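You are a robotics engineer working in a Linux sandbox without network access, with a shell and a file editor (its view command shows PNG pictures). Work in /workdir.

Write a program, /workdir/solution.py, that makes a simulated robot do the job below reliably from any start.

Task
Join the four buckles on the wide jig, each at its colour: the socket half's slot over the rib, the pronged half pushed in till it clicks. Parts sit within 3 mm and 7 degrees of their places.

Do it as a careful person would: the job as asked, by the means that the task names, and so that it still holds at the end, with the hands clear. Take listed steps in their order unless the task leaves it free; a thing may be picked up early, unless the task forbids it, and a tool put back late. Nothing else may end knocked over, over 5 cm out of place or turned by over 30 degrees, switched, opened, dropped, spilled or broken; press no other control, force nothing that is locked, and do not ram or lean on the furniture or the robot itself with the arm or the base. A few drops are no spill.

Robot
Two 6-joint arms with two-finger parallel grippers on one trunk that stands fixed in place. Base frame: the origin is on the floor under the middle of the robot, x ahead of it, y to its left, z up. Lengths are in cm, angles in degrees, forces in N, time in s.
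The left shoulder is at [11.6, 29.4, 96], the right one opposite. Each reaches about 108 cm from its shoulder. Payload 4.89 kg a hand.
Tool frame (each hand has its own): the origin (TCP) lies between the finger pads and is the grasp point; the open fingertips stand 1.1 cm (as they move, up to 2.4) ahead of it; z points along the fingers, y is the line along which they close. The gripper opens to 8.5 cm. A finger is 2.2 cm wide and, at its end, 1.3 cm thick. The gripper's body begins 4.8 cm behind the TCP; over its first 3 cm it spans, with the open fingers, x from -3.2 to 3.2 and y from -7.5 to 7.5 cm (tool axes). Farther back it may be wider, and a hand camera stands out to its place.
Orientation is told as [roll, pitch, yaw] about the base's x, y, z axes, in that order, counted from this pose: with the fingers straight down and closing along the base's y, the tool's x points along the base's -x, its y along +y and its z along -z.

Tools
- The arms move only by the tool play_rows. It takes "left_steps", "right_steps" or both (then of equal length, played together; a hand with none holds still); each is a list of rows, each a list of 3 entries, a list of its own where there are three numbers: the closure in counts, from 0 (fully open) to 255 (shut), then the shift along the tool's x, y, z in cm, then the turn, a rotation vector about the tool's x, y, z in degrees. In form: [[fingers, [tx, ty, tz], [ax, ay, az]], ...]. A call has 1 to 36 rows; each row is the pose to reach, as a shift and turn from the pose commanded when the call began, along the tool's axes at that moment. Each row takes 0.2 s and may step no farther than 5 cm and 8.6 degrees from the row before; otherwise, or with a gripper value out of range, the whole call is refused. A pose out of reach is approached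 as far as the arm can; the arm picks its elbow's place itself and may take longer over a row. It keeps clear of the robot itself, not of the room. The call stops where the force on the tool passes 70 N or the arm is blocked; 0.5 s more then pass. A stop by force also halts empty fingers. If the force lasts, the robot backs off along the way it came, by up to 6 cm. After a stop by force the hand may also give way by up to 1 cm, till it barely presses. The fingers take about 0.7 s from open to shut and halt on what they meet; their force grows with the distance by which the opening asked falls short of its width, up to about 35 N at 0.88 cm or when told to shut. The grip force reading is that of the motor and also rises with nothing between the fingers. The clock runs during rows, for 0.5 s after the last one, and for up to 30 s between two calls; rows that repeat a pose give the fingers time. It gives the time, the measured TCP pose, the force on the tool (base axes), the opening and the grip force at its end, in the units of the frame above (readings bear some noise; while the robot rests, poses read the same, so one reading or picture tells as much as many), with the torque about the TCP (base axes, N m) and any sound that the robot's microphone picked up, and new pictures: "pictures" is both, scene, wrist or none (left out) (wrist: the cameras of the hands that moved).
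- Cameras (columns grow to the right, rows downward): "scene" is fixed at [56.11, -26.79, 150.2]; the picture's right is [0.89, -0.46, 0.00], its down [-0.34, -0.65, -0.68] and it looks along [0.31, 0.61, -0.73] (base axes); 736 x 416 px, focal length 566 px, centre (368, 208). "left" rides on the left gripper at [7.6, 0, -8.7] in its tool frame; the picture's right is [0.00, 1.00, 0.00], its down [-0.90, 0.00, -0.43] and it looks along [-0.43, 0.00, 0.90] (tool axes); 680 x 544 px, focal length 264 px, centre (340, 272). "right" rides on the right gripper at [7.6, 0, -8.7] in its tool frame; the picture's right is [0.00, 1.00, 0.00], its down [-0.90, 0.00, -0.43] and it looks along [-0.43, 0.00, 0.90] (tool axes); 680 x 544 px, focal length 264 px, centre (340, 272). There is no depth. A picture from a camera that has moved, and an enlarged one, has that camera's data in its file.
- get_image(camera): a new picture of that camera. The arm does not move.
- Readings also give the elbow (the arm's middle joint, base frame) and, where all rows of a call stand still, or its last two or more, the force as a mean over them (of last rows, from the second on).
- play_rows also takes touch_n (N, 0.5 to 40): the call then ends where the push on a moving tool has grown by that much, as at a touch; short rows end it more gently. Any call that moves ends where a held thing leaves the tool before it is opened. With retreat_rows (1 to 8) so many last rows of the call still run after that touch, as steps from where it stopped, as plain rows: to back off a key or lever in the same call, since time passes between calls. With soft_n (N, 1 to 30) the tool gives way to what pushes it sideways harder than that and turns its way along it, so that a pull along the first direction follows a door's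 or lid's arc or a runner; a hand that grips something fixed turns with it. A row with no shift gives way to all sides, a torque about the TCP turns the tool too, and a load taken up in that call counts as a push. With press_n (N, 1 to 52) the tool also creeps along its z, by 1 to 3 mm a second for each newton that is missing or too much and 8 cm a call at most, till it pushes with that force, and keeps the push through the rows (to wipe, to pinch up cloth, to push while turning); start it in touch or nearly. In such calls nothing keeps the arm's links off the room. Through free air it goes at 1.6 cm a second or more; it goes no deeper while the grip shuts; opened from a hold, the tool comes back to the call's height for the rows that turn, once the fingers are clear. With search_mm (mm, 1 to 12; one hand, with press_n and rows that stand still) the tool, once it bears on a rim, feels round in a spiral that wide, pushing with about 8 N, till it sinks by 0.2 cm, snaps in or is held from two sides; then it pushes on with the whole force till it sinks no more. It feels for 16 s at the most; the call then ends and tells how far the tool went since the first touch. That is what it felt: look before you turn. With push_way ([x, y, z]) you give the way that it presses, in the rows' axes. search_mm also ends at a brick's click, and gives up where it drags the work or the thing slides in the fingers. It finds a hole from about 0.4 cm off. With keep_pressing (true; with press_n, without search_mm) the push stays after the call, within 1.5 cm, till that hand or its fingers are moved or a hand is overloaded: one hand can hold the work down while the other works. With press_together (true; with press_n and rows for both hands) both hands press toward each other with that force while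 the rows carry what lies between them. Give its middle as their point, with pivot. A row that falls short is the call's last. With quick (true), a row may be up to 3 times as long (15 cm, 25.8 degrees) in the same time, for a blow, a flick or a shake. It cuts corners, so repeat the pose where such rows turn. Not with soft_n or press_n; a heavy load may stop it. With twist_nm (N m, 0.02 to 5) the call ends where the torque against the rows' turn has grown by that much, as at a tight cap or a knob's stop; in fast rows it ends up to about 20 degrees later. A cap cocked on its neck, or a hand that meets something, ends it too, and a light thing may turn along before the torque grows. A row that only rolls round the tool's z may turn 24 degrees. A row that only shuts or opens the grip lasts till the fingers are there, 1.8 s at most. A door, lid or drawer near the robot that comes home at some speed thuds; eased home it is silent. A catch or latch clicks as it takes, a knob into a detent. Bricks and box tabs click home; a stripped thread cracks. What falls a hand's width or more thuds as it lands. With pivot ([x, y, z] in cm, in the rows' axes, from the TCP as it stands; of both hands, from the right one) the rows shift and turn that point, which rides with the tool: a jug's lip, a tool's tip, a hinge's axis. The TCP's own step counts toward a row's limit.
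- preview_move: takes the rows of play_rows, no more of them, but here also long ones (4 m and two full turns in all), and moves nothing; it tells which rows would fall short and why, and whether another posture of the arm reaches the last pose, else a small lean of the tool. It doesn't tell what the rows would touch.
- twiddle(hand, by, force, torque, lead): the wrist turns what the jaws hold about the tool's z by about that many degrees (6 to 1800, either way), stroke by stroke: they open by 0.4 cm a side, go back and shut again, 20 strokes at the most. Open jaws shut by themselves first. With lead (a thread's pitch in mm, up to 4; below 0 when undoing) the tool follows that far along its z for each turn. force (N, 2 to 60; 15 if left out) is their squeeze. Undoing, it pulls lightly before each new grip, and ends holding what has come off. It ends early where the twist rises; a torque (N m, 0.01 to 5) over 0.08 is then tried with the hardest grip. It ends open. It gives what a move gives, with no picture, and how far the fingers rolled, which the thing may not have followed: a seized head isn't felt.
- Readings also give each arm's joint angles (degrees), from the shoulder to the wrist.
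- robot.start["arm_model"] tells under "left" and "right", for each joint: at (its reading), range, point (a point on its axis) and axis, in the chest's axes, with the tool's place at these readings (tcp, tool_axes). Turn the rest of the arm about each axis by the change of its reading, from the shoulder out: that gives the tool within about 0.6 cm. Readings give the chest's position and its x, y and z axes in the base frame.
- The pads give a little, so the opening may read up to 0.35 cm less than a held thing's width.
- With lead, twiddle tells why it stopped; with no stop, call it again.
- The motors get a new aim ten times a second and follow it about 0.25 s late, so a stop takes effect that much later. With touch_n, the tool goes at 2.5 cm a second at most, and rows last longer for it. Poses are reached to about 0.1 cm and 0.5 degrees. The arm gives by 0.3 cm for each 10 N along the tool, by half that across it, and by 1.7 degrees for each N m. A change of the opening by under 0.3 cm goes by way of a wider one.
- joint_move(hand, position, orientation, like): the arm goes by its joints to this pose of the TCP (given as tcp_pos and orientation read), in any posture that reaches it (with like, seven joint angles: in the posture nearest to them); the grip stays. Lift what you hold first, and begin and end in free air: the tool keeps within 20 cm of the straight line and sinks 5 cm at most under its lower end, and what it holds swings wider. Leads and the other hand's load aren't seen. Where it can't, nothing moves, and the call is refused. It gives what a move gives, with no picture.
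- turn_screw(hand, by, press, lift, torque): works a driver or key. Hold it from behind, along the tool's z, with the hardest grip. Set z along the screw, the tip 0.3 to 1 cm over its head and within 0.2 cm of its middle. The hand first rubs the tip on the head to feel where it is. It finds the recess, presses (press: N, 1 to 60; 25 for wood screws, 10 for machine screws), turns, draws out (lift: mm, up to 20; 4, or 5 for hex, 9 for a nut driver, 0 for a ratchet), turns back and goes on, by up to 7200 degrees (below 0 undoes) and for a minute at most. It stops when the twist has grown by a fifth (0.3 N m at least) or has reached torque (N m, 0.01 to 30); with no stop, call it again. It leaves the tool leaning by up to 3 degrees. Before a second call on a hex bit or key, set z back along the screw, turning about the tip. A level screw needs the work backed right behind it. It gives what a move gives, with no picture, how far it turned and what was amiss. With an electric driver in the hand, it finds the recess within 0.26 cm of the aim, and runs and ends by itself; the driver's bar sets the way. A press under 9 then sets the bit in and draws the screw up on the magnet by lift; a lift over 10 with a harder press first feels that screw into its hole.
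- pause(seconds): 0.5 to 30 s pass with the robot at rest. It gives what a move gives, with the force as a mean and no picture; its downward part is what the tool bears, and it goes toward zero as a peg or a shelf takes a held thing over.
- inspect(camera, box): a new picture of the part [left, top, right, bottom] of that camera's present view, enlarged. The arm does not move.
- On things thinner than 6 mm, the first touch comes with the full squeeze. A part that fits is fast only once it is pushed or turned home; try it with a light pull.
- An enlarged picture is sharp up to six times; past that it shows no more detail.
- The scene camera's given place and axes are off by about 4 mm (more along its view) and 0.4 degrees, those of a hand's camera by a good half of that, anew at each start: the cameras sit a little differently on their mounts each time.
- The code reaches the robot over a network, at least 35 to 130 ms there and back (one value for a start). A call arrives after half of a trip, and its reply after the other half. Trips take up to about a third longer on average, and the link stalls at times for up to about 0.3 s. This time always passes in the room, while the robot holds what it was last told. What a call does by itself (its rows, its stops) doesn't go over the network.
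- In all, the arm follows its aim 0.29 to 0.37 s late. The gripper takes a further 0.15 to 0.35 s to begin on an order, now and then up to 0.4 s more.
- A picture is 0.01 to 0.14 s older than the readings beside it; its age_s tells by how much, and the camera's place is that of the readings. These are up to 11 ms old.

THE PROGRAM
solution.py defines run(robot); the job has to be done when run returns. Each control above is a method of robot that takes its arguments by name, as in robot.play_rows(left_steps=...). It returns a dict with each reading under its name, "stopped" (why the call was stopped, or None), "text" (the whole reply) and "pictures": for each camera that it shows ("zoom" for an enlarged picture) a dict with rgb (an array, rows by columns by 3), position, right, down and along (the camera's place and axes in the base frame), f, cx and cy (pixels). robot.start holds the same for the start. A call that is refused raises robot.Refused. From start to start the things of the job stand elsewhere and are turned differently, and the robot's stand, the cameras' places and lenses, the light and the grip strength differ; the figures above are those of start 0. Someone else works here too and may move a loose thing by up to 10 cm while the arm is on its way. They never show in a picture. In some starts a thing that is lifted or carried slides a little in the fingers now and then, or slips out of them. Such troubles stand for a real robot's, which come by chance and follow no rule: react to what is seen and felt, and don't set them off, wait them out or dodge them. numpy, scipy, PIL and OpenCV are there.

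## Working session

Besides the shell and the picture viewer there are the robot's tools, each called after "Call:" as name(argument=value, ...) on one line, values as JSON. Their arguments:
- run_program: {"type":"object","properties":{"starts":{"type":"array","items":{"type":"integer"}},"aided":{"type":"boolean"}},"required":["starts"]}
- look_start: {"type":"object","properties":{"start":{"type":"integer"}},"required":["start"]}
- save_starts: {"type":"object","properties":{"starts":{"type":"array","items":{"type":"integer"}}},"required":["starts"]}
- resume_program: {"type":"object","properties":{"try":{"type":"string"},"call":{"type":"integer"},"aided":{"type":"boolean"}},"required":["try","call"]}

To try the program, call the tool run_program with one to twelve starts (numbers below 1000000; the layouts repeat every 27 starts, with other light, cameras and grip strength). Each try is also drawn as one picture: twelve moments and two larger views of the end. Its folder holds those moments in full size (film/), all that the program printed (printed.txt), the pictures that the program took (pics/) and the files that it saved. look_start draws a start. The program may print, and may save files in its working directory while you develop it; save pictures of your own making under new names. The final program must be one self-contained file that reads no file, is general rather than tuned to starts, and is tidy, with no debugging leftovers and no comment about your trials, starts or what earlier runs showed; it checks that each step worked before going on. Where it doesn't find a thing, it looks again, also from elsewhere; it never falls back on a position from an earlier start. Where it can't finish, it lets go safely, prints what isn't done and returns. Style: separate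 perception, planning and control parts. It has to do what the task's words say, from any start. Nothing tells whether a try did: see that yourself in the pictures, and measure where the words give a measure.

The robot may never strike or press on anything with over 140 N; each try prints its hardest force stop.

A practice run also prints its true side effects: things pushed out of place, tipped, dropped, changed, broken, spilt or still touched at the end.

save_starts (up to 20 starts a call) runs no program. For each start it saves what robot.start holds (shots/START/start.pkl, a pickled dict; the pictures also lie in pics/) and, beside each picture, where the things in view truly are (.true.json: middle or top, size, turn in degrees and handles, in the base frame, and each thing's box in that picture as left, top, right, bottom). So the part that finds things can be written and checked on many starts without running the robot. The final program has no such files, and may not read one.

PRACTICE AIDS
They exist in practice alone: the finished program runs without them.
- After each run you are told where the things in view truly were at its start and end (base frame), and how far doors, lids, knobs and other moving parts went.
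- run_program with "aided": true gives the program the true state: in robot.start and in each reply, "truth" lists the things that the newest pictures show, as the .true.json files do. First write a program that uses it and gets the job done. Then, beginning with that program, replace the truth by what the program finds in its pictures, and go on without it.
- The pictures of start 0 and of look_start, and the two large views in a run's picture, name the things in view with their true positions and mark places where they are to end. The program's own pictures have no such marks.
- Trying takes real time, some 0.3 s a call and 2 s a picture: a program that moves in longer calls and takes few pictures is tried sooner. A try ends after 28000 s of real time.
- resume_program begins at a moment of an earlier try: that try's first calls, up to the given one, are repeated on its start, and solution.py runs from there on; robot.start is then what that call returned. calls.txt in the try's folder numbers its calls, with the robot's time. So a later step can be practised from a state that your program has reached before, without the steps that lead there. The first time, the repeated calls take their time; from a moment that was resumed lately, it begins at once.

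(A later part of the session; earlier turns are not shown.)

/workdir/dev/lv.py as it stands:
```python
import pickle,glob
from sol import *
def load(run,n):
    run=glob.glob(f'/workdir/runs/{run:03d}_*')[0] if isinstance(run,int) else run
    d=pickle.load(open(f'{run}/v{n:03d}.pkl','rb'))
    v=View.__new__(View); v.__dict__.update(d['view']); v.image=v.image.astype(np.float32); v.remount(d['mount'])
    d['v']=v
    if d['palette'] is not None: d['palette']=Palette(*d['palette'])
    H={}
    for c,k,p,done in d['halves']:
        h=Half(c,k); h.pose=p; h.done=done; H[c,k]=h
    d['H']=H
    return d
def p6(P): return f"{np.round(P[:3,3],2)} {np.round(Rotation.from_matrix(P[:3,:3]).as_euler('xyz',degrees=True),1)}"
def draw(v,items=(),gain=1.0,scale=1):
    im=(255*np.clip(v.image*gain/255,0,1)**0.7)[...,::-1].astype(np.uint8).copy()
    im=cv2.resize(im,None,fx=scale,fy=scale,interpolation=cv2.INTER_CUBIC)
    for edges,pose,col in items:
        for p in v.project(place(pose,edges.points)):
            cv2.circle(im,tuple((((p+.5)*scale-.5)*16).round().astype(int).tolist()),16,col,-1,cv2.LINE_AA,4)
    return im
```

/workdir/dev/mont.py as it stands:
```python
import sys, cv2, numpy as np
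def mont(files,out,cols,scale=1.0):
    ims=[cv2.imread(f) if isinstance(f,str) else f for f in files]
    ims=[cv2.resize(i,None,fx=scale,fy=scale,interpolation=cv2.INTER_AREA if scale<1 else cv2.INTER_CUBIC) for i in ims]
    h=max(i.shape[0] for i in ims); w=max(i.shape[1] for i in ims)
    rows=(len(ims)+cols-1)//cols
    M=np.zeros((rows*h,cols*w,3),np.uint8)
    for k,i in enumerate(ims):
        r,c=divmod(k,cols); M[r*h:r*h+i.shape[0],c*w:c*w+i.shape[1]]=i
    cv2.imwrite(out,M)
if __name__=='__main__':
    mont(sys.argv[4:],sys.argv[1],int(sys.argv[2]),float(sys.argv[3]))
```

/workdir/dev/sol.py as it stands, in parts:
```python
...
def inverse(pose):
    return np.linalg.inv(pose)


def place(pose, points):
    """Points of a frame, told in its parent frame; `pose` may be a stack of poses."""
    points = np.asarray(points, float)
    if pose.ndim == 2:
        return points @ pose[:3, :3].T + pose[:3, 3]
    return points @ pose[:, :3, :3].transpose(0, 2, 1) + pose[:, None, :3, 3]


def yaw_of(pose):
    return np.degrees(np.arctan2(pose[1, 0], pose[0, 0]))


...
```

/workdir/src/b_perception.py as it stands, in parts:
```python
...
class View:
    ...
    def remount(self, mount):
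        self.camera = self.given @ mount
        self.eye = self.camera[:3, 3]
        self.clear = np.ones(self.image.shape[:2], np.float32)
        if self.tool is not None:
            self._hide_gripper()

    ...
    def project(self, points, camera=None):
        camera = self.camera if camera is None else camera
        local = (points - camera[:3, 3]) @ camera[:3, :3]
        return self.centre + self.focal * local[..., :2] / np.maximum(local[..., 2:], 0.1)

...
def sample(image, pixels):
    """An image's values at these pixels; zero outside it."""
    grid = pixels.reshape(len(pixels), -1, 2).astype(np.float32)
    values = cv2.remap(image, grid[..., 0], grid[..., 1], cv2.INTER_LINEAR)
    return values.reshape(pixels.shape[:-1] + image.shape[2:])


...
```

Call:
run_program(starts=[0,9,15,19])

```text
start 0: the program ran to its end; ended at 325 s after 195 calls; force stops 0; side effects: none; picture: runs/010_start0/film.png
truly, at the start (base frame, cm): buckle socket half middle [80.4, 24.3, 74.6], turned -75.0 degrees; buckle socket half middle [82.1, 44.1, 74.6], turned -74.0 degrees; buckle socket half middle [86.1, 5.3, 74.6], turned -53.0 degrees; buckle socket half middle [79.9, 32.7, 74.6], turned -113.0 degrees; buckle prong half middle [70.1, 30.8, 74.6], turned -87.0 degrees; buckle prong half middle [80.1, 16.1, 74.6], turned -108.0 degrees; buckle prong half middle [74.4, 51.4, 74.6], turned -85.0 degrees; buckle prong half middle [69.6, 22.7, 74.6], turned -106.0 degrees; large lock plunger middle [73.4, -13.7, 76.1], turned -90.0 degrees; large lock plunger middle [73.4, -21.2, 76.1], turned -90.0 degrees; large lock shell middle [82.4, -13.7, 76.4], turned -90.0 degrees; lock parts board middle [77.8, -21.2, 75.6], turned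 -90.0 degrees
truly, at the end (base frame, cm): buckle socket half middle [94.3, 38.3, 75.6], turned -90.0 degrees; buckle socket half middle [94.2, 31.5, 75.6], turned -90.0 degrees; buckle socket half middle [94.0, 24.3, 75.6], turned -90.0 degrees; buckle socket half middle [93.8, 16.4, 75.6], turned -90.0 degrees; buckle prong half middle [92.0, 38.3, 75.6], turned -90.0 degrees; buckle prong half middle [91.9, 31.5, 75.6], turned -90.0 degrees; buckle prong half middle [91.7, 24.3, 75.6], turned -90.0 degrees; buckle prong half middle [91.5, 16.4, 75.6], turned -90.0 degrees; leaflet middle [109.4, 29.4, 87.3], turned -93.0 degrees; large lock shell middle [82.4, -13.7, 76.4], turned -90.0 degrees; large lock plunger middle [73.4, -13.7, 76.1], turned -90.0 degrees
, 23.8, 0.0] [0.0, 0.0, 4.8] moved [-0.02, -0.05, 0.0] [0.0, 0.0, -0.2]
t=237.4 == black pronged half -90/-35/c2.3 [-23.23, 12.11, 0.0] [0.0, 0.0, -25.0]
   picked op 5.54 off [-0.03, -0.0, 0.03]
   held v30 [-0.08, 0.03, -0.01] [-0.3, 0.6, 0.2] sup 1.0 0.92
     t=256.0 stop=TOUCH heard= F=[-0.3, 0.5, 0.3]
   lower 0.04 from [-0.03, 0.02, 0.81] [0.1, -0.1, -0.1] to [-0.05, -0.09, 0.04] [-0.0, -0.0, -0.2] F [-0.3, 0.5, 0.3]
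      sight v31 black pronged half [('L', 0.63, 0.98)]
   examine v31 black pronged half [-23.29, 12.01, 0.0] [0.0, 0.0, -25.4] moved [-0.02, -0.11, 0.0] [0.0, 0.0, -0.4]
t=263.4 == black pronged half 0/-10/c0.2 final
   picked op 4.67 off [0.04, 0.0, -0.03]
   held v32 [0.01, -0.01, 0.02] [-0.1, 0.0, 0.0] sup 1.0 0.89
     t=278.8 stop=TOUCH heard= F=[-0.3, 0.2, 0.3]
   lower 0.01 from [-0.01, -0.03, 0.63] [0.1, 0.1, 0.0] to [0.03, 0.04, 0.01] [-0.1, -0.4, -0.0] F [-0.3, 0.2, 0.3]
     t=286.6 stop=None heard=snap F=[-11.0, -1.5, 4.7]
   slide True [0.14, 0.01, 0.02] [-0.0, 0.0, -0.0] F [-11.0, -1.5, 4.7]
   check v33 black pronged half True [0.07, 0.04, 0.0] [0.0, 0.0, 0.0] sup 0.95 1.0
   examine v34 orange pronged half [-26.37, -4.66, 0.0] [0.0, 0.0, -15.9] moved [0.01, 0.02, 0.0] [0.0, 0.0, 0.2]
t=293.1 == orange pronged half 0/-5/c1.5 final
   picked op 5.41 off [-0.04, 0.0, 0.05]
   held v35 [-0.01, -0.01, 0.04] [0.1, 0.1, 0.1] sup 1.0 0.91
     t=311.0 stop=TOUCH heard= F=[-0.1, -0.5, 0.6]
   lower 0.04 from [0.0, 0.01, 0.58] [-0.0, 0.2, -0.2] to [0.07, -0.02, 0.04] [-0.0, 0.2, -0.2] F [-0.1, -0.5, 0.6]
     t=317.9 stop=None heard=snap F=[-2.7, 1.4, 0.5]
   slide True [0.06, 0.02, 0.0] [0.4, 0.1, -0.2] F [-2.7, 1.4, 0.5]
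   check v36 orange pronged half True [0.05, 0.02, 0.0] [0.0, 0.0, -0.0] sup 1.0 1.0
   check v37 red socket half True [0.06, 0.01, 0.0] [0.0, 0.0, -0.3] sup 0.87 1.0
   check v37 red pronged half True [-0.03, 0.0, 0.0] [0.0, 0.0, 0.2] sup 1.0 1.0
   check v38 blue socket half True [0.06, 0.03, 0.0] [0.0, 0.0, -0.4] sup 0.84 1.0
   check v38 blue pronged half True [-0.03, -0.0, 0.0] [0.0, 0.0, 0.1] sup 1.0 1.0
   check v39 black socket half True [0.07, 0.05, 0.0] [0.0, 0.0, -0.1] sup 0.83 1.0
   check v39 black pronged half True [-0.02, -0.01, 0.0] [0.0, 0.0, -0.1] sup 1.0 1.0
   check v40 orange socket half True [0.07, -0.1, 0.0] [0.0, 0.0, 0.1] sup 0.85 1.0
   check v40 orange pronged half True [-0.03, 0.0, 0.0] [0.0, 0.0, -0.1] sup 1.0 1.0
All four buckles are joined.
real 424 cpu 29 robot 323.2 pictures 40

start 9: the program ran to its end; ended at 301 s after 185 calls; force stops 0; side effects: none; picture: runs/010_start9/film.png
truly, at the start (base frame, cm): buckle socket half middle [79.8, -26.7, 74.6], turned -146.0 degrees; buckle socket half middle [100.5, -11.2, 74.6], turned -118.0 degrees; buckle socket half middle [75.0, -42.6, 74.6], turned -130.0 degrees; buckle socket half middle [85.6, -21.7, 74.6], turned -139.0 degrees; buckle prong half middle [92.3, -16.6, 74.6], turned -139.0 degrees; buckle prong half middle [63.4, -30.6, 74.6], turned -132.0 degrees; buckle prong half middle [89.6, -7.4, 74.6], turned -134.0 degrees; buckle prong half middle [73.0, -22.2, 74.6], turned -142.0 degrees; large lock plunger middle [52.8, -51.0, 76.1], turned -135.0 degrees; large lock spring middle [55.9, -54.1, 75.7], turned -135.0 degrees; large lock shell middle [59.2, -57.3, 76.4], turned -135.0 degrees; large lock plunger middle [47.5, -56.3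, 76.1], turned -135.0 degrees; large lock spring middle [50.6, -59.4, 75.7], turned -135.0 degrees; lock parts board middle [50.6, -59.4, 75.6], turned -135.0 degrees; large lock shell middle [53.9, -62.7, 76.4], turned -135.0 degrees; large lock plunger middle [42.2, -61.6, 76.1], turned -135.0 degrees
truly, at the end (base frame, cm): buckle socket half middle [104.4, -28.9, 75.6], turned -135.0 degrees; buckle socket half middle [99.4, -33.7, 75.6], turned -135.0 degrees; buckle socket half middle [94.2, -38.7, 75.6], turned -135.0 degrees; buckle socket half middle [88.6, -44.0, 75.6], turned -135.0 degrees; buckle prong half middle [102.7, -27.3, 75.6], turned -135.0 degrees; buckle prong half middle [97.8, -32.1, 75.6], turned -135.0 degrees; buckle prong half middle [92.6, -37.1, 75.6], turned -135.0 degrees; buckle prong half middle [87.0, -42.4, 75.6], turned -135.0 degrees; leaflet middle [115.5, -44.9, 87.3], turned -137.0 degrees
-20/c0.0 final
   picked op 3.91 off [0.05, -0.0, -0.05]
   held v24 [-0.01, 0.02, 0.06] [0.0, -0.3, 0.0] sup 1.0 0.88
     t=215.1 stop=TOUCH heard= F=[-0.1, 0.4, -0.6]
   lower 0.07 from [0.03, 0.01, 0.6] [-0.0, 0.3, -0.0] to [-0.08, 0.01, 0.07] [-0.0, 0.3, -0.0] F [-0.4, 0.2, -0.6]
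     t=222.6 stop=None heard=snap F=[-10.0, 8.1, 2.8]
   slide True [0.05, 0.01, 0.0] [0.1, 0.2, -0.0] F [-12.8, -1.3, 2.8]
   check v25 blue pronged half True [0.05, 0.04, 0.0] [0.0, 0.0, 0.1] sup 0.87 1.0
   examine v26 black pronged half [-27.29, 15.63, 0.0] [0.0, 0.0, 0.5] moved [0.02, 0.03, 0.0] [0.0, 0.0, -0.3]
t=228.7 == black pronged half 180/-20/c0.0 final
   picked op 4.71 off [0.01, -0.0, 0.02]
   held v27 [-0.03, 0.04, 0.03] [0.0, 0.7, 0.3] sup 0.99 0.9
     t=245.8 stop=TOUCH heard= F=[-0.3, 1.0, 0.2]
   lower 0.01 from [0.02, 0.03, 0.6] [-0.2, -0.3, 0.3] to [-0.06, 0.04, 0.01] [-0.1, 0.2, -0.3] F [-0.9, 0.5, 0.2]
     t=253.7 stop=None heard=snap F=[-4.0, 6.1, 1.7]
   slide True [0.1, 0.09, 0.02] [0.2, 0.3, 0.0] F [-7.1, 1.5, 1.7]
   check v28 black pronged half True [0.1, 0.01, 0.0] [0.0, 0.0, 0.0] sup 0.87 1.0
   examine v29 orange pronged half [-28.7, -6.49, 0.0] [0.0, 0.0, -6.8] moved [0.08, 0.02, 0.0] [0.0, 0.0, 0.0]
t=264.6 == orange pronged half 0/-15/c0.1 final
   picked op 5.41 off [-0.0, 0.0, -0.09]
   held v30 [-0.03, -0.01, 0.01] [0.1, 0.1, -0.0] sup 1.0 0.9
     t=285.5 stop=TOUCH heard= F=[0.4, 0.4, 0.4]
   lower -0.02 from [0.0, -0.03, 0.58] [-0.1, -0.4, 0.4] to [0.03, -0.11, -0.02] [-0.0, 0.1, -0.1] F [0.0, 0.6, 0.4]
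     t=293.8 stop=None heard=snap F=[-10.9, 6.5, 4.3]
   slide True [0.08, 0.04, 0.01] [-0.0, 0.4, -0.2] F [-12.3, -3.1, 4.3]
   check v31 orange pronged half True [0.03, 0.04, 0.0] [0.0, 0.0, -0.1] sup 1.0 1.0
   check v32 red socket half True [0.07, 0.06, 0.0] [0.0, 0.0, 0.0] sup 0.86 1.0
   check v32 red pronged half True [-0.02, 0.0, 0.0] [0.0, 0.0, -0.0] sup 1.0 1.0
   check v33 blue socket half True [0.06, 0.0, 0.0] [0.0, 0.0, 0.1] sup 0.84 1.0
   check v33 blue pronged half True [-0.03, 0.0, 0.0] [0.0, 0.0, -0.1] sup 1.0 1.0
   check v34 black socket half True [0.06, -0.04, 0.0] [0.0, 0.0, 0.0] sup 0.83 1.0
   check v34 black pronged half True [-0.03, -0.0, 0.0] [0.0, 0.0, -0.1] sup 1.0 1.0
   check v35 orange socket half True [0.06, -0.01, 0.0] [0.0, 0.0, -0.1] sup 0.85 1.0
   check v35 orange pronged half True [-0.04, 0.0, 0.0] [0.0, 0.0, -0.0] sup 1.0 1.0
All four buckles are joined.
real 401 cpu 29 robot 299.7 pictures 35

start 15: the program ran to its end; ended at 342 s after 189 calls; force stops 0; side effects: none; picture: runs/010_start15/film.png
truly, at the start (base frame, cm): buckle socket half middle [66.7, -45.2, 74.6], turned -143.0 degrees; buckle socket half middle [83.7, -23.2, 74.6], turned -119.0 degrees; buckle socket half middle [60.5, -50.1, 74.6], turned -97.0 degrees; buckle socket half middle [78.0, -36.4, 74.6], turned -133.0 degrees; buckle prong half middle [74.2, -23.2, 74.6], turned -112.0 degrees; buckle prong half middle [55.0, -37.7, 74.6], turned -140.0 degrees; buckle prong half middle [93.0, -20.0, 74.6], turned -124.0 degrees; buckle prong half middle [64.7, -31.7, 74.6], turned -158.0 degrees; large lock plunger middle [42.2, -61.6, 76.1], turned -135.0 degrees; large lock shell middle [48.6, -68.0, 76.4], turned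 -135.0 degrees; large lock plunger middle [36.9, -66.9, 76.1], turned -135.0 degrees; large lock spring middle [40.0, -70.0, 75.7], turned -135.0 degrees; large lock shell middle [43.3, -73.3, 76.4], turned -135.0 degrees; lock parts board middle [40.0, -70.0, 75.6], turned -135.0 degrees; large lock plunger middle [31.6, -72.2, 76.1], turned -135.0 degrees; large lock spring middle [34.7, -75.3, 75.7], turned -135.0 degrees
truly, at the end (base frame, cm): buckle socket half middle [93.7, -39.6, 75.6], turned -135.0 degrees; buckle socket half middle [88.8, -44.3, 75.6], turned -134.0 degrees; buckle socket half middle [83.6, -49.3, 75.6], turned -135.0 degrees; buckle socket half middle [78.0, -54.6, 75.6], turned -135.0 degrees; buckle prong half middle [92.1, -38.0, 75.6], turned -135.0 degrees; buckle prong half middle [87.1, -42.7, 75.6], turned -134.0 degrees; buckle prong half middle [82.0, -47.6, 75.6], turned -135.0 degrees; buckle prong half middle [76.4, -53.0, 75.6], turned -135.0 degrees; leaflet middle [98.6, -59.7, 87.3], turned -135.0 degrees; large lock shell middle [48.6, -68.0, 76.4], turned -135.0 degrees
4.1, 0.0] [0.0, 0.0, 11.4] moved [0.01, 0.06, 0.0] [0.0, 0.0, -0.0]
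t=244.9 == black pronged half -90/-35/c2.3 [-29.25, 16.0, 0.0] [0.0, 0.0, -0.0]
   picked op 5.58 off [0.02, -0.0, -0.01]
   held v27 [0.0, -0.02, -0.02] [-0.5, 0.2, 0.2] sup 1.0 0.94
     t=262.9 stop=TOUCH heard= F=[0.7, -0.7, 0.6]
   lower -0.03 from [-0.03, 0.02, 0.79] [0.3, 0.1, 0.1] to [0.01, 0.03, -0.03] [-0.2, 0.2, -0.4] F [1.0, 0.0, 0.6]
      sight v28 black pronged half [('L', 0.68, 0.91)]
   examine v28 black pronged half [-29.22, 16.02, 0.0] [0.0, 0.0, -0.6] moved [0.03, 0.02, 0.0] [0.0, 0.0, -0.6]
t=275.5 == black pronged half 180/-20/c0.0 final
   picked op 4.68 off [-0.04, -0.0, 0.01]
   held v29 [0.02, -0.08, -0.08] [-0.2, 0.5, -0.3] sup 0.98 0.9
     t=290.3 stop=TOUCH heard= F=[0.3, -1.3, 0.8]
   lower -0.05 from [-0.0, -0.03, 0.59] [0.1, -0.0, 0.2] to [0.09, 0.09, -0.05] [0.1, -0.0, 0.2] F [1.1, -0.7, 0.8]
     t=298.4 stop=None heard=snap F=[-7.9, 7.7, 0.5]
   slide True [0.07, 0.04, -0.01] [0.0, 0.4, -0.1] F [-11.0, -0.1, 0.5]
   check v30 black pronged half True [0.04, 0.04, 0.0] [0.0, 0.0, -0.1] sup 0.86 1.0
   examine v31 orange pronged half [-27.86, -4.04, 0.0] [0.0, 0.0, -22.6] moved [0.02, 0.01, 0.0] [0.0, 0.0, 0.1]
t=309.7 == orange pronged half 0/-15/c0.1 final
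   picked op 5.39 off [-0.0, 0.0, -0.07]
   held v32 [-0.01, -0.09, -0.05] [-0.2, -0.1, 0.4] sup 1.0 0.91
     t=327.1 stop=TOUCH heard= F=[0.8, -0.2, 0.8]
   lower -0.03 from [-0.0, -0.0, 0.57] [-0.1, -0.1, -0.3] to [-0.03, 0.03, -0.03] [-0.1, -0.1, -0.3] F [0.7, 0.4, 0.8]
     t=334.1 stop=None heard=snap F=[-4.3, 4.5, 2.4]
   slide True [-0.04, 0.03, -0.02] [-0.0, 0.3, -0.0] F [-6.2, 0.1, 2.4]
   check v33 orange pronged half True [-0.06, 0.03, 0.0] [0.0, 0.0, -0.2] sup 1.0 1.0
   check v34 red socket half True [0.07, 0.0, 0.0] [0.0, 0.0, -0.2] sup 0.86 1.0
   check v34 red pronged half True [-0.02, 0.0, 0.0] [0.0, 0.0, -0.0] sup 1.0 1.0
   check v35 blue socket half True [0.06, -0.03, 0.0] [0.0, 0.0, 0.8] sup 0.84 1.0
   check v35 blue pronged half True [-0.02, 0.0, 0.0] [0.0, 0.0, 0.1] sup 1.0 1.0
   check v36 black socket half True [0.07, -0.03, 0.0] [0.0, 0.0, -0.1] sup 0.81 1.0
   check v36 black pronged half True [-0.01, -0.0, 0.0] [0.0, 0.0, 0.1] sup 1.0 1.0
   check v37 orange socket half True [0.07, 0.02, 0.0] [0.0, 0.0, 0.2] sup 0.85 1.0
   check v37 orange pronged half True [-0.02, -0.0, 0.0] [0.0, 0.0, -0.0] sup 1.0 1.0
All four buckles are joined.
real 445 cpu 30 robot 339.8 pictures 37

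start 19: the program ran to its end; ended at 338 s after 204 calls; force stops 0; side effects: none; picture: runs/010_start19/film.png
truly, at the start (base frame, cm): buckle socket half middle [77.4, 22.5, 74.6], turned -96.0 degrees; buckle socket half middle [80.5, 48.1, 74.6], turned -72.0 degrees; buckle socket half middle [80.9, 6.6, 74.6], turned -123.0 degrees; buckle socket half middle [77.1, 34.5, 74.6], turned -83.0 degrees; buckle prong half middle [68.6, 32.0, 74.6], turned -81.0 degrees; buckle prong half middle [80.1, 15.8, 74.6], turned -111.0 degrees; buckle prong half middle [67.9, 39.7, 74.6], turned -62.0 degrees; buckle prong half middle [67.7, 24.7, 74.6], turned -103.0 degrees; large lock plunger middle [73.4, -13.7, 76.1], turned -90.0 degrees; large lock plunger middle [73.4, -21.2, 76.1], turned -90.0 degrees; large lock shell middle [82.4, -13.7, 76.4], turned -90.0 degrees; lock parts board middle [77.8, -21.2, 75.6], turned -90.0 degrees; large lock plunger middle [73.4, -28.7, 76.1], turned -90.0 degrees; large lock shell middle [82.4, -21.2, 76.4], turned -90.0 degrees; large lock shell middle [82.4, -28.7, 76.4], turned -90.0 degrees
truly, at the end (base frame, cm): buckle socket half middle [94.3, 38.3, 75.6], turned -90.0 degrees; buckle socket half middle [94.2, 31.5, 75.6], turned -90.0 degrees; buckle socket half middle [94.0, 24.3, 75.6], turned -90.0 degrees; buckle socket half middle [93.8, 16.5, 75.6], turned -90.0 degrees; buckle prong half middle [92.0, 38.3, 75.6], turned -90.0 degrees; buckle prong half middle [91.9, 31.5, 75.6], turned -90.0 degrees; buckle prong half middle [91.7, 24.3, 75.6], turned -90.0 degrees; buckle prong half middle [91.5, 16.5, 75.6], turned -90.0 degrees; leaflet middle [114.3, 29.7, 87.3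], turned -100.0 degrees; large lock plunger middle [73.4, -13.7, 76.1], turned -90.0 degrees; large lock plunger middle [73.4, -21.2, 76.1], turned -90.0 degrees; large lock plunger middle [73.4, -28.7, 76.1], turned -90.0 degrees; large lock shell middle [82.4, -13.7, 76.4], turned -90.0 degrees
.2 final
   picked op 3.87 off [0.05, 0.0, -0.06]
   held v28 [0.07, 0.01, -0.06] [0.4, -0.1, -0.4] sup 1.0 0.89
     t=256.4 stop=TOUCH heard= F=[-0.5, 0.3, 1.2]
   lower -0.03 from [-0.03, 0.09, 0.55] [0.2, 0.1, -0.1] to [0.04, -0.0, -0.03] [0.2, 0.1, -0.1] F [-0.5, 0.3, 1.2]
     t=262.6 stop=None heard=snap F=[-3.6, -1.2, 0.2]
   slide True [0.16, -0.03, 0.02] [-0.4, 0.2, 0.1] F [-3.6, -1.2, 0.2]
   check v29 blue pronged half True [0.07, -0.04, 0.0] [0.0, 0.0, 0.1] sup 1.0 1.0
   examine v30 black pronged half [-27.89, 12.1, 0.0] [0.0, 0.0, 28.4] moved [0.04, 0.02, 0.0] [0.0, 0.0, -0.3]
t=268.5 == black pronged half 0/5/c0.5 final
   picked op 4.68 off [-0.01, 0.0, 0.02]
   held v31 [0.01, 0.01, -0.03] [0.1, -0.3, 0.1] sup 1.0 0.9
     t=288.0 stop=TOUCH heard= F=[1.0, 0.0, -0.3]
   lower -0.03 from [0.02, -0.04, 0.57] [-0.1, 0.1, 0.0] to [-0.14, -0.01, -0.03] [-0.1, 0.1, 0.0] F [1.0, -0.0, -0.3]
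     t=296.1 stop=TOUCH heard=snap F=[-0.9, -0.6, 0.3]
   slide True [0.03, 0.02, 0.05] [0.1, 0.2, 0.0] F [-0.9, -0.6, 0.3]
   check v32 black pronged half True [-0.02, 0.0, 0.0] [0.0, 0.0, -0.1] sup 1.0 1.0
   examine v33 orange pronged half [-28.3, -2.73, 0.0] [0.0, 0.0, -12.6] moved [-0.01, 0.02, 0.0] [0.0, 0.0, 0.2]
t=301.8 == orange pronged half 0/-5/c1.5 final
   picked op 5.41 off [-0.04, 0.0, -0.05]
   held v34 [0.03, -0.02, 0.0] [-0.1, -0.1, 0.1] sup 1.0 0.91
     t=324.1 stop=TOUCH heard= F=[-0.1, -0.9, 0.7]
   lower 0.01 from [0.06, -0.03, 0.64] [-0.4, -0.2, 0.1] to [-0.02, 0.02, 0.01] [0.0, 0.2, 0.1] F [-0.1, -0.9, 0.7]
     t=330.9 stop=None heard=snap F=[-5.9, 0.8, 1.0]
   slide True [0.0, 0.01, 0.01] [0.0, 0.1, -0.1] F [-5.9, 0.8, 1.0]
   check v35 orange pronged half True [-0.02, 0.02, 0.0] [0.0, 0.0, -0.2] sup 1.0 1.0
   check v36 red socket half True [0.05, -0.01, 0.0] [0.0, 0.0, -0.0] sup 0.87 1.0
   check v36 red pronged half True [-0.02, 0.0, 0.0] [0.0, 0.0, -0.0] sup 1.0 1.0
   check v37 blue socket half True [0.05, 0.03, 0.0] [0.0, 0.0, 0.1] sup 0.84 1.0
   check v37 blue pronged half True [-0.02, 0.0, 0.0] [0.0, 0.0, 0.0] sup 1.0 1.0
   check v38 black socket half True [0.05, -0.03, 0.0] [0.0, 0.0, 0.0] sup 0.82 1.0
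   check v38 black pronged half True [-0.02, -0.0, 0.0] [0.0, 0.0, -0.0] sup 1.0 1.0
   check v39 orange socket half True [0.05, -0.1, 0.0] [0.0, 0.0, -0.1] sup 0.84 1.0
   check v39 orange pronged half True [-0.03, -0.0, 0.0] [0.0, 0.0, -0.0] sup 1.0 1.0
All four buckles are joined.
real 446 cpu 46 robot 336.2 pictures 39
```

```bash
cd /workdir; for s in 19 0; do echo "#### $s"; grep -v "TOUCH heard= " runs/010_start$s/printed.txt | cut -c1-190 | head -85; done; grep -h "JIG\|calib\|sight\|half:" runs/010_start{9,15}/printed.txt
```

```text
#### 19
calib 1.0 0.87 5
JIG [95.6, 27.52, 73.89] [0.0, 0.0, 0.0] mount [-0.2, 0.13, 0.28] [0.3, 0.1, -0.0] table [-35.0, -38.0, 30.0] Palette(white=array([0.945898 , 1.0083227, 1.0457792], dtype=float32), green=np.
  survey red socket half [-16.81, -5.18, 0.0] [0.0, 0.0, -6.2]
  survey blue socket half [-13.72, 21.02, 0.0] [0.0, 0.0, 18.5]
  survey black socket half [-13.22, -21.82, 0.0] [0.0, 0.0, -32.7]
  survey orange socket half [-16.69, 7.2, 0.0] [0.0, 0.0, 6.5]
  survey red pronged half [-26.99, 4.53, 0.0] [0.0, 0.0, 8.8]
  survey blue pronged half [-15.62, -11.72, 0.0] [0.0, 0.0, -20.8]
  survey black pronged half [-27.93, 12.07, 0.0] [0.0, 0.0, 28.6]
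  survey orange pronged half [-28.31, -2.74, 0.0] [0.0, 0.0, -12.7]
   examine v8 red socket half [-16.79, -5.13, 0.0] [0.0, 0.0, -6.2] moved [0.01, 0.05, 0.0] [0.0, 0.0, -0.1]
t=41.4 == red socket half 0/20/c0.8 final
   picked op 3.38 off [-0.0, 0.0, -0.04]
   held v9 [0.01, -0.01, 0.01] [0.1, -0.1, 0.3] sup 0.96 0.87
   lower 0.01 from [0.03, 0.0, 1.25] [-0.3, 0.0, -0.2] to [0.1, 0.04, 0.01] [-0.0, -0.2, -0.2] F [0.1, -0.0, 0.1]
   check v10 red socket half True [0.05, 0.07, 0.0] [0.0, 0.0, -0.2] sup 1.0 1.0
   examine v11 blue socket half [-13.72, 21.05, 0.0] [0.0, 0.0, 18.4] moved [0.01, 0.03, 0.0] [0.0, 0.0, -0.1]
t=72.8 == blue socket half -90/-25/c2.1 final
   picked op 4.7 off [-0.02, 0.0, -0.04]
   held v12 [-0.04, -0.01, -0.05] [-0.5, -0.1, -0.3] sup 1.0 0.75
   lower -0.02 from [-0.03, 0.03, 1.28] [0.2, -0.1, 0.1] to [-0.1, 0.09, -0.02] [0.0, -0.0, 0.0] F [0.9, -1.2, 1.2]
   check v13 blue socket half True [-0.07, 0.08, 0.0] [0.0, 0.0, -0.0] sup 1.0 1.0
   examine v14 black socket half [-13.23, -21.81, 0.0] [0.0, 0.0, -32.7] moved [-0.02, 0.01, 0.0] [0.0, 0.0, 0.0]
t=104.4 == black socket half 0/5/c0.5 final
   picked op 4.72 off [0.01, 0.0, -0.07]
   held v15 [-0.02, -0.0, 0.03] [-0.0, -0.2, 0.3] sup 0.99 0.89
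   lower 0.02 from [-0.0, 0.02, 1.3] [-0.1, 0.1, 0.0] to [0.05, -0.01, 0.02] [-0.1, 0.1, 0.0] F [-1.5, 0.2, 0.3]
   check v16 black socket half True [0.04, -0.01, 0.0] [0.0, 0.0, 0.1] sup 0.99 1.0
   examine v17 orange socket half [-16.68, 7.2, 0.0] [0.0, 0.0, 6.6] moved [0.01, -0.0, 0.0] [0.0, 0.0, 0.0]
t=133.3 == orange socket half 0/10/c0.6 final
   picked op 5.38 off [0.01, 0.0, 0.08]
   held v18 [-0.05, 0.02, 0.01] [-0.2, 0.2, 0.2] sup 0.98 0.9
   lower 0.02 from [0.04, 0.04, 1.33] [0.1, -0.1, 0.1] to [0.03, -0.06, 0.02] [0.0, -0.2, 0.1] F [1.0, 0.2, 0.2]
   check v19 orange socket half True [0.04, -0.08, 0.0] [0.0, 0.0, 0.1] sup 0.99 1.0
   examine v20 red pronged half [-27.02, 4.51, 0.0] [0.0, 0.0, 8.8] moved [-0.03, -0.01, 0.0] [0.0, 0.0, -0.1]
t=161.9 == red pronged half 0/-10/c0.2 final
   picked op 3.39 off [0.1, 0.0, -0.03]
   held v21 [0.04, 0.01, -0.02] [-0.3, -0.4, 0.1] sup 1.0 0.87
   lower -0.04 from [-0.0, -0.0, 0.59] [0.2, -0.1, -0.1] to [-0.01, 0.02, -0.04] [0.2, -0.1, -0.1] F [-0.6, -0.3, 1.2]
     t=189.9 stop=None heard=snap F=[-5.2, 2.5, 2.7]
   slide True [0.02, -0.04, 0.01] [0.0, -0.0, 0.1] F [-5.2, 2.5, 2.7]
   check v22 red pronged half True [-0.02, -0.08, 0.0] [0.0, 0.0, -0.0] sup 1.0 1.0
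   examine v23 blue pronged half [-15.64, -11.68, 0.0] [0.0, 0.0, -20.6] moved [-0.03, 0.04, 0.0] [0.0, 0.0, 0.2]
t=196.2 == blue pronged half 0/-10/c0.2 final
   picked op 3.89 off [0.0, 0.0, 0.01]
     t=208.4 stop=stopped in row 7 (left hand): the held thing left the tool; the commanded pose is now the measured one heard= F=[-0.7, 0.0, -0.1]
blue pronged half: the arm was stopped: stopped in row 7 (left hand): the held thing left the tool; the commanded pose is now the measured one
      sight v25 blue pronged half [('L', 0.82, 0.78), ('L', 0.82, 0.78), ('L', 0.66, 0.55), ('L', 0.66, 0.48)]
  survey blue pronged half [-12.19, -4.04, 0.0] [0.0, 0.0, -19.9]
  survey black pronged half [-27.92, 12.06, 0.0] [0.0, 0.0, 28.7]
  survey orange pronged half [-28.3, -2.75, 0.0] [0.0, 0.0, -12.7]
      sight v26 blue pronged half [('T', 0.74, 0.99), ('T', 0.7, 0.59), ('T', 0.63, 0.54), ('L', 0.74, 0.41)]
   examine v26 blue pronged half [-12.2, -3.92, 0.74] [8.7, -10.3, -20.7] moved [-0.05, 0.11, 0.74] [8.7, -10.3, -0.8]
      sight v27 blue pronged half [('T', 0.73, 1.0), ('L', 0.73, 0.56), ('T', 0.65, 0.61), ('T', 0.53, 0.53)]
   examine v27 blue pronged half [-12.22, -3.89, 0.76] [9.0, -10.3, -20.7] moved [-0.03, 0.02, 0.01] [0.3, -0.0, 0.1]
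t=229.8 == blue pronged half 0/-10/c0.2 final
   picked op 3.87 off [0.05, 0.0, -0.06]
   held v28 [0.07, 0.01, -0.06] [0.4, -0.1, -0.4] sup 1.0 0.89
   lower -0.03 from [-0.03, 0.09, 0.55] [0.2, 0.1, -0.1] to [0.04, -0.0, -0.03] [0.2, 0.1, -0.1] F [-0.5, 0.3, 1.2]
     t=262.6 stop=None heard=snap F=[-3.6, -1.2, 0.2]
   slide True [0.16, -0.03, 0.02] [-0.4, 0.2, 0.1] F [-3.6, -1.2, 0.2]
   check v29 blue pronged half True [0.07, -0.04, 0.0] [0.0, 0.0, 0.1] sup 1.0 1.0
   examine v30 black pronged half [-27.89, 12.1, 0.0] [0.0, 0.0, 28.4] moved [0.04, 0.02, 0.0] [0.0, 0.0, -0.3]
t=268.5 == black pronged half 0/5/c0.5 final
   picked op 4.68 off [-0.01, 0.0, 0.02]
   held v31 [0.01, 0.01, -0.03] [0.1, -0.3, 0.1] sup 1.0 0.9
   lower -0.03 from [0.02, -0.04, 0.57] [-0.1, 0.1, 0.0] to [-0.14, -0.01, -0.03] [-0.1, 0.1, 0.0] F [1.0, -0.0, -0.3]
     t=296.1 stop=TOUCH heard=snap F=[-0.9, -0.6, 0.3]
   slide True [0.03, 0.02, 0.05] [0.1, 0.2, 0.0] F [-0.9, -0.6, 0.3]
   check v32 black pronged half True [-0.02, 0.0, 0.0] [0.0, 0.0, -0.1] sup 1.0 1.0
   examine v33 orange pronged half [-28.3, -2.73, 0.0] [0.0, 0.0, -12.6] moved [-0.01, 0.02, 0.0] [0.0, 0.0, 0.2]
t=301.8 == orange pronged half 0/-5/c1.5 final
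   picked op 5.41 off [-0.04, 0.0, -0.05]
   held v34 [0.03, -0.02, 0.0] [-0.1, -0.1, 0.1] sup 1.0 0.91
   lower 0.01 from [0.06, -0.03, 0.64] [-0.4, -0.2, 0.1] to [-0.02, 0.02, 0.01] [0.0, 0.2, 0.1] F [-0.1, -0.9, 0.7]
     t=330.9 stop=None heard=snap F=[-5.9, 0.8, 1.0]
   slide True [0.0, 0.01, 0.01] [0.0, 0.1, -0.1] F [-5.9, 0.8, 1.0]
   check v35 orange pronged half True [-0.02, 0.02, 0.0] [0.0, 0.0, -0.2] sup 1.0 1.0
   check v36 red socket half True [0.05, -0.01, 0.0] [0.0, 0.0, -0.0] sup 0.87 1.0
   check v36 red pronged half True [-0.02, 0.0, 0.0] [0.0, 0.0, -0.0] sup 1.0 1.0
   check v37 blue socket half True [0.05, 0.03, 0.0] [0.0, 0.0, 0.1] sup 0.84 1.0
   check v37 blue pronged half True [-0.02, 0.0, 0.0] [0.0, 0.0, 0.0] sup 1.0 1.0
   check v38 black socket half True [0.05, -0.03, 0.0] [0.0, 0.0, 0.0] sup 0.82 1.0
   check v38 black pronged half True [-0.02, -0.0, 0.0] [0.0, 0.0, -0.0] sup 1.0 1.0
   check v39 orange socket half True [0.05, -0.1, 0.0] [0.0, 0.0, -0.1] sup 0.84 1.0
#### 0
calib 1.0 0.86 5
JIG [95.58, 27.47, 73.95] [0.0, 0.0, -0.1] mount [0.33, 0.03, 0.28] [0.3, -0.0, 0.2] table [-35.0, -38.0, 30.0] Palette(white=array([1.0460409, 1.0268366, 0.9271223], dtype=float32), green=n
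      sight v7 black pronged half [('L', 0.58, 0.99), ('L', 0.55, 0.4), ('L', 0.59, 0.3), ('L', 0.56, 0.31)]
  survey red socket half [-13.86, -2.85, 0.0] [0.0, 0.0, 14.5]
  survey blue socket half [-12.08, 17.02, 0.0] [0.0, 0.0, 15.9]
  survey black socket half [-8.1, -21.19, 0.0] [0.0, 0.0, 36.8]
  survey orange socket half [-13.97, 4.47, 0.0] [0.0, 0.0, -23.4]
  survey red pronged half [-25.41, 3.27, 0.0] [0.0, 0.0, 2.8]
  survey blue pronged half [-15.58, -11.41, 0.0] [0.0, 0.0, -18.2]
  survey black pronged half [-21.44, 23.85, 0.0] [0.0, 0.0, 5.0]
  survey orange pronged half [-26.38, -4.68, 0.0] [0.0, 0.0, -16.0]
   examine v8 red socket half [-13.88, -2.83, 0.0] [0.0, 0.0, 14.7] moved [-0.02, 0.02, 0.0] [0.0, 0.0, 0.2]
t=41.0 == red socket half 0/0/c0.4 final
   picked op 3.38 off [-0.01, 0.0, 0.01]
   held v9 [-0.0, -0.02, 0.03] [-0.2, -0.1, 0.3] sup 0.99 0.87
   lower 0.42 from [-0.02, 0.03, 1.27] [-0.2, 0.1, 0.0] to [0.05, 0.04, 0.42] [-0.2, 0.2, 0.0] F [-1.6, -0.1, -0.1]
   held v10 [0.0, 0.04, 0.03] [0.0, -0.0, -0.0] sup 0.99 0.87
   lower 0.04 from [-0.0, 0.03, 1.32] [-0.2, 0.1, 0.0] to [-0.05, 0.06, 0.04] [-0.2, 0.1, 0.0] F [-0.3, 0.6, 0.8]
   check v11 red socket half True [0.04, 0.03, 0.0] [0.0, 0.0, -0.1] sup 0.99 1.0
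   examine v12 blue socket half [-12.12, 17.02, 0.0] [0.0, 0.0, 15.8] moved [-0.04, 0.01, 0.0] [0.0, 0.0, -0.1]
t=75.5 == blue socket half -90/-20/c2.0 final
   picked op 4.69 off [-0.05, 0.0, 0.03]
   held v13 [-0.04, -0.01, 0.08] [0.1, -0.2, -0.4] sup 1.0 0.78
   lower 0.05 from [-0.07, -0.02, 1.35] [0.0, 0.3, 0.3] to [-0.02, -0.07, 0.05] [-0.2, -0.1, -0.2] F [0.7, 0.7, 1.4]
   check v14 blue socket half True [0.02, -0.05, 0.0] [0.0, 0.0, 0.0] sup 0.99 1.0
   examine v15 black socket half [-8.1, -21.19, 0.0] [0.0, 0.0, 36.8] moved [0.0, -0.0, 0.0] [0.0, 0.0, -0.1]
t=105.5 == black socket half 0/5/c0.5 final
   picked op 4.67 off [-0.01, 0.0, -0.04]
   held v16 [0.02, -0.02, -0.02] [-0.2, -0.3, 0.1] sup 0.99 0.89
   lower 0.79 from [0.04, -0.02, 1.3] [0.0, 0.1, -0.1] to [0.06, -0.06, 0.79] [0.0, 0.2, -0.0] F [-0.4, -0.7, 0.3]
   held v17 [0.0, 0.03, 0.03] [-0.1, 0.1, -0.1] sup 0.99 0.89
   lower 0.88 from [-0.03, 0.02, 1.31] [-0.1, 0.1, -0.1] to [0.02, -0.01, 0.88] [-0.0, 0.2, -0.1] F [0.0, -0.2, 1.0]
   held v18 [-0.01, -0.03, -0.01] [-0.0, -0.0, 0.0] sup 0.98 0.89
   lower 0.01 from [0.0, 0.03, 1.27] [-0.2, 0.1, 0.4] to [0.07, 0.04, 0.01] [0.0, -0.2, -0.0] F [0.2, 0.4, 0.9]
   check v19 black socket half True [-0.04, 0.05, 0.0] [0.0, 0.0, 0.0] sup 0.99 1.0
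   examine v20 orange socket half [-13.99, 4.47, 0.0] [0.0, 0.0, -23.4] moved [-0.01, -0.01, 0.0] [0.0, 0.0, 0.0]
t=148.8 == orange socket half 0/0/c1.2 final
   picked op 5.4 off [-0.02, 0.0, 0.01]
   held v21 [-0.03, 0.01, 0.04] [-0.3, -0.1, 0.2] sup 0.98 0.93
   lower 0.02 from [-0.04, 0.02, 1.26] [-0.1, 0.3, -0.1] to [-0.03, -0.09, 0.02] [0.0, -0.1, 0.0] F [-0.1, 0.5, 0.0]
   check v22 orange socket half True [0.01, -0.11, 0.0] [0.0, 0.0, 0.0] sup 0.99 1.0
   examine v23 red pronged half [-25.42, 3.24, 0.0] [0.0, 0.0, 2.9] moved [-0.01, -0.03, 0.0] [0.0, 0.0, 0.1]
t=173.4 == red pronged half 0/-10/c0.2 final
   picked op 3.4 off [0.03, 0.0, 0.05]
   held v24 [0.01, 0.03, 0.02] [0.1, -0.2, 0.2] sup 1.0 0.87
   lower 0.03 from [0.0, 0.0, 0.66] [-0.0, -0.2, -0.1] to [0.03, 0.0, 0.03] [-0.0, -0.2, -0.1] F [0.1, -0.9, 0.6]
     t=197.1 stop=None heard=snap F=[-4.7, 0.9, 1.1]
   slide True [-0.01, 0.0, -0.02] [-0.4, 0.2, -0.0] F [-4.7, 0.9, 1.1]
   check v25 red pronged half True [0.02, -0.03, 0.0] [0.0, 0.0, -0.1] sup 1.0 1.0
   examine v26 blue pronged half [-15.56, -11.4, 0.0] [0.0, 0.0, -18.2] moved [0.01, 0.02, 0.0] [0.0, 0.0, 0.1]
t=203.5 == blue pronged half 0/-10/c0.2 final
   picked op 3.89 off [0.0, 0.0, 0.02]
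   held v27 [-0.0, -0.03, 0.02] [0.0, -0.2, 0.1] sup 1.0 0.88
   lower 0.01 from [-0.0, -0.01, 0.57] [0.2, 0.2, 0.2] to [0.03, -0.0, 0.01] [0.2, 0.2, 0.2] F [-0.2, 0.4, 1.3]
     t=229.3 stop=None heard=snap F=[-3.4, -1.1, 3.6]
   slide True [0.05, 0.08, 0.02] [0.0, 0.1, -0.3] F [-3.4, -1.1, 3.6]
   check v28 blue pronged half True [0.01, 0.11, 0.0] [0.0, 0.0, -0.4] sup 1.0 1.0
      sight v29 black pronged half [('L', 0.63, 0.97)]
   examine v29 black pronged half [-21.46, 23.8, 0.0] [0.0, 0.0, 4.8] moved [-0.02, -0.05, 0.0] [0.0, 0.0, -0.2]
t=237.4 == black pronged half -90/-35/c2.3 [-23.23, 12.11, 0.0] [0.0, 0.0, -25.0]
   picked op 5.54 off [-0.03, -0.0, 0.03]
   held v30 [-0.08, 0.03, -0.01] [-0.3, 0.6, 0.2] sup 1.0 0.92
   lower 0.04 from [-0.03, 0.02, 0.81] [0.1, -0.1, -0.1] to [-0.05, -0.09, 0.04] [-0.0, -0.0, -0.2] F [-0.3, 0.5, 0.3]
      sight v31 black pronged half [('L', 0.63, 0.98)]
   examine v31 black pronged half [-23.29, 12.01, 0.0] [0.0, 0.0, -25.4] moved [-0.02, -0.11, 0.0] [0.0, 0.0, -0.4]
t=263.4 == black pronged half 0/-10/c0.2 final
   picked op 4.67 off [0.04, 0.0, -0.03]
   held v32 [0.01, -0.01, 0.02] [-0.1, 0.0, 0.0] sup 1.0 0.89
   lower 0.01 from [-0.01, -0.03, 0.63] [0.1, 0.1, 0.0] to [0.03, 0.04, 0.01] [-0.1, -0.4, -0.0] F [-0.3, 0.2, 0.3]
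     t=286.6 stop=None heard=snap F=[-11.0, -1.5, 4.7]
   slide True [0.14, 0.01, 0.02] [-0.0, 0.0, -0.0] F [-11.0, -1.5, 4.7]
   check v33 black pronged half True [0.07, 0.04, 0.0] [0.0, 0.0, 0.0] sup 0.95 1.0
   examine v34 orange pronged half [-26.37, -4.66, 0.0] [0.0, 0.0, -15.9] moved [0.01, 0.02, 0.0] [0.0, 0.0, 0.2]
t=293.1 == orange pronged half 0/-5/c1.5 final
   picked op 5.41 off [-0.04, 0.0, 0.05]
   held v35 [-0.01, -0.01, 0.04] [0.1, 0.1, 0.1] sup 1.0 0.91
   lower 0.04 from [0.0, 0.01, 0.58] [-0.0, 0.2, -0.2] to [0.07, -0.02, 0.04] [-0.0, 0.2, -0.2] F [-0.1, -0.5, 0.6]
     t=317.9 stop=None heard=snap F=[-2.7, 1.4, 0.5]
   slide True [0.06, 0.02, 0.0] [0.4, 0.1, -0.2] F [-2.7, 1.4, 0.5]
   check v36 orange pronged half True [0.05, 0.02, 0.0] [0.0, 0.0, -0.0] sup 1.0 1.0
   check v37 red socket half True [0.06, 0.01, 0.0] [0.0, 0.0, -0.3] sup 0.87 1.0
   check v37 red pronged half True [-0.03, 0.0, 0.0] [0.0, 0.0, 0.2] sup 1.0 1.0
   check v38 blue socket half True [0.06, 0.03, 0.0] [0.0, 0.0, -0.4] sup 0.84 1.0
   check v38 blue pronged half True [-0.03, -0.0, 0.0] [0.0, 0.0, 0.1] sup 1.0 1.0
   check v39 black socket half True [0.07, 0.05, 0.0] [0.0, 0.0, -0.1] sup 0.83 1.0
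calib 0.99 0.92 4
JIG [97.59, -37.53, 74.07] [0.0, 0.0, -44.9] mount [-0.13, 0.3, -0.36] [0.2, 0.3, -0.3] table [-35.0, -38.0, 30.0] Palette(white=array([0.9560437, 1.0140443, 1.029912 ], dtype=float32), green=np.float32(0.075900495), orange_hue=0.16372916102409363) views 4
      sight v6 orange pronged half [('L', 0.75, 0.85), ('L', 0.74, 0.83), ('L', 0.51, 0.51), ('L', 0.56, 0.38)]
calib 0.98 0.86 5
JIG [87.03, -48.25, 73.86] [0.0, 0.0, -45.0] mount [-0.12, -0.16, 0.23] [0.4, -0.1, 0.2] table [-35.0, -37.5, 30.0] Palette(white=array([0.98928183, 1.0217106 , 0.9890075 ], dtype=float32), green=np.float32(0.069824845), orange_hue=0.16133983433246613) views 5
      sight v28 black pronged half [('L', 0.68, 0.91)]
```

View /workdir/runs/010_start19/film.png

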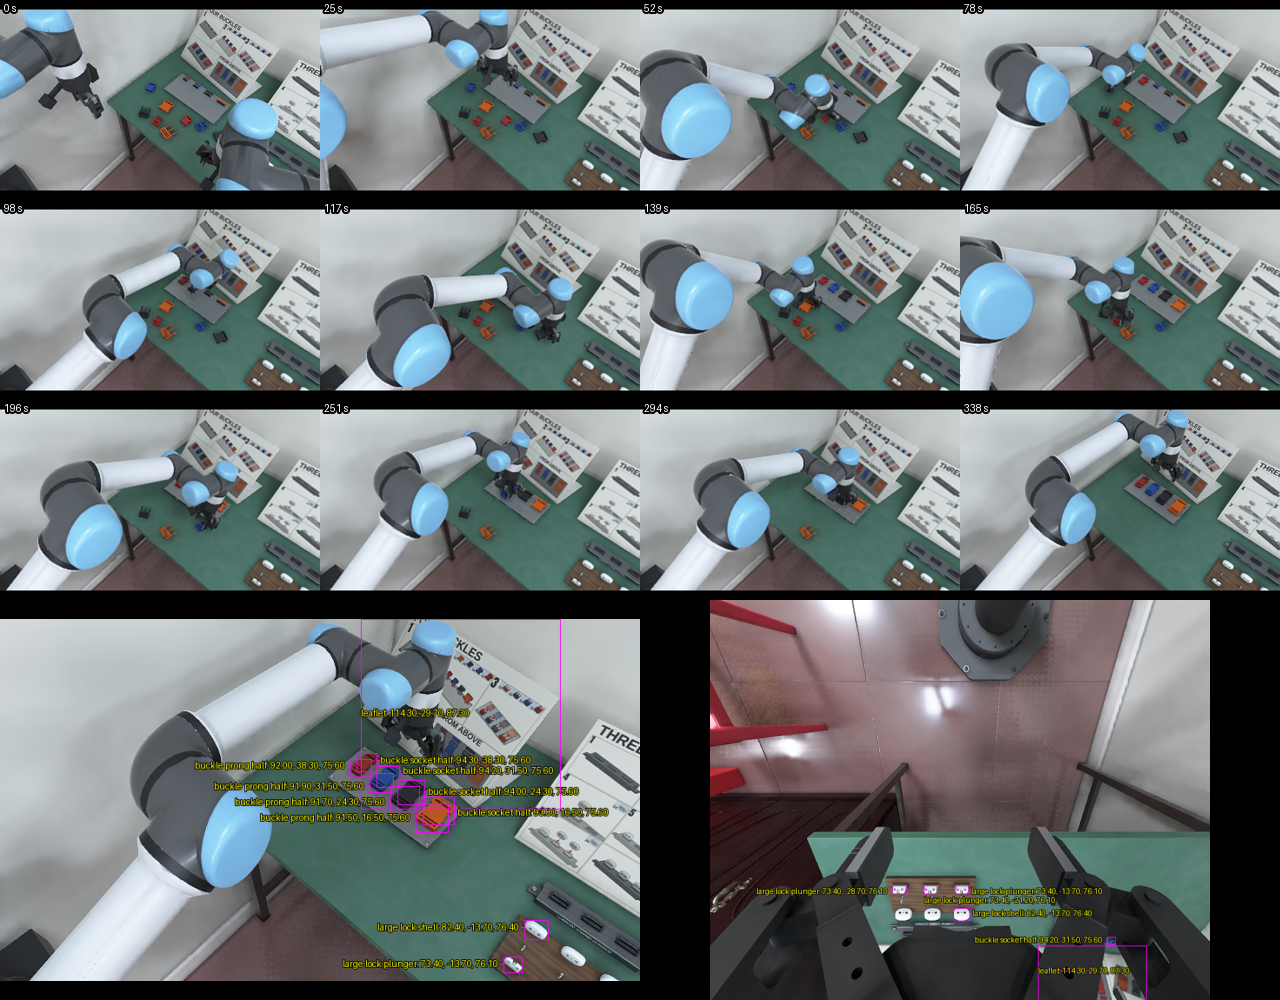

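```bash
cd /workdir/dev; cat > t9.py <<'E'
from lv import *
from mont import mont
import json
L=pickle.load(open('layouts.pkl','rb'))
for i in range(27):
    for c in ['scene','left','right']:
        for t in json.load(open(f'../shots/{i}/pics/000_{c}.true.json'))['things']:
            if 'leaflet' in t['name']: print(i,place(inverse(L[i]['jig']),t['centre']).round(1),t['yaw']+90-yaw_of(L[i]['jig']),t['size'],t['tilt'])
ims=[]
for r in ['010_start0','010_start19','010_start15','010_start9']:
    for n in (3,4):
        d=load('/workdir/runs/'+r,n); e=load('/workdir/runs/'+r,9); v=d['v']; v.remount(e['mount'])
        g=np.stack(np.meshgrid(np.arange(-20,25,.1),np.arange(-35,35,.1),[0.],indexing='ij'),-1)[:,:,0]
        im=sample(v.image*v.clear[...,None],v.project(place(e['jig'],g)))[...,::-1].astype(np.uint8).copy()
        for x in (0,5,10): cv2.line(im,(0,200+x*10),(700,200+x*10),(0,255,255),1)
        ims.append(im[::-1,::-1])
mont(ims,'m1.png',2,.8)
E
python3 t9.py
```

```text
22 [ 14.3 -48.6  13.3] 7.105427357601002e-15 [42.0, 19.3, 26.5] 0
22 [ 14.3 -48.6  13.3] 7.105427357601002e-15 [42.0, 19.3, 26.5] 0
22 [ 14.3 -48.6  13.3] 7.105427357601002e-15 [42.0, 19.3, 26.5] 0
```

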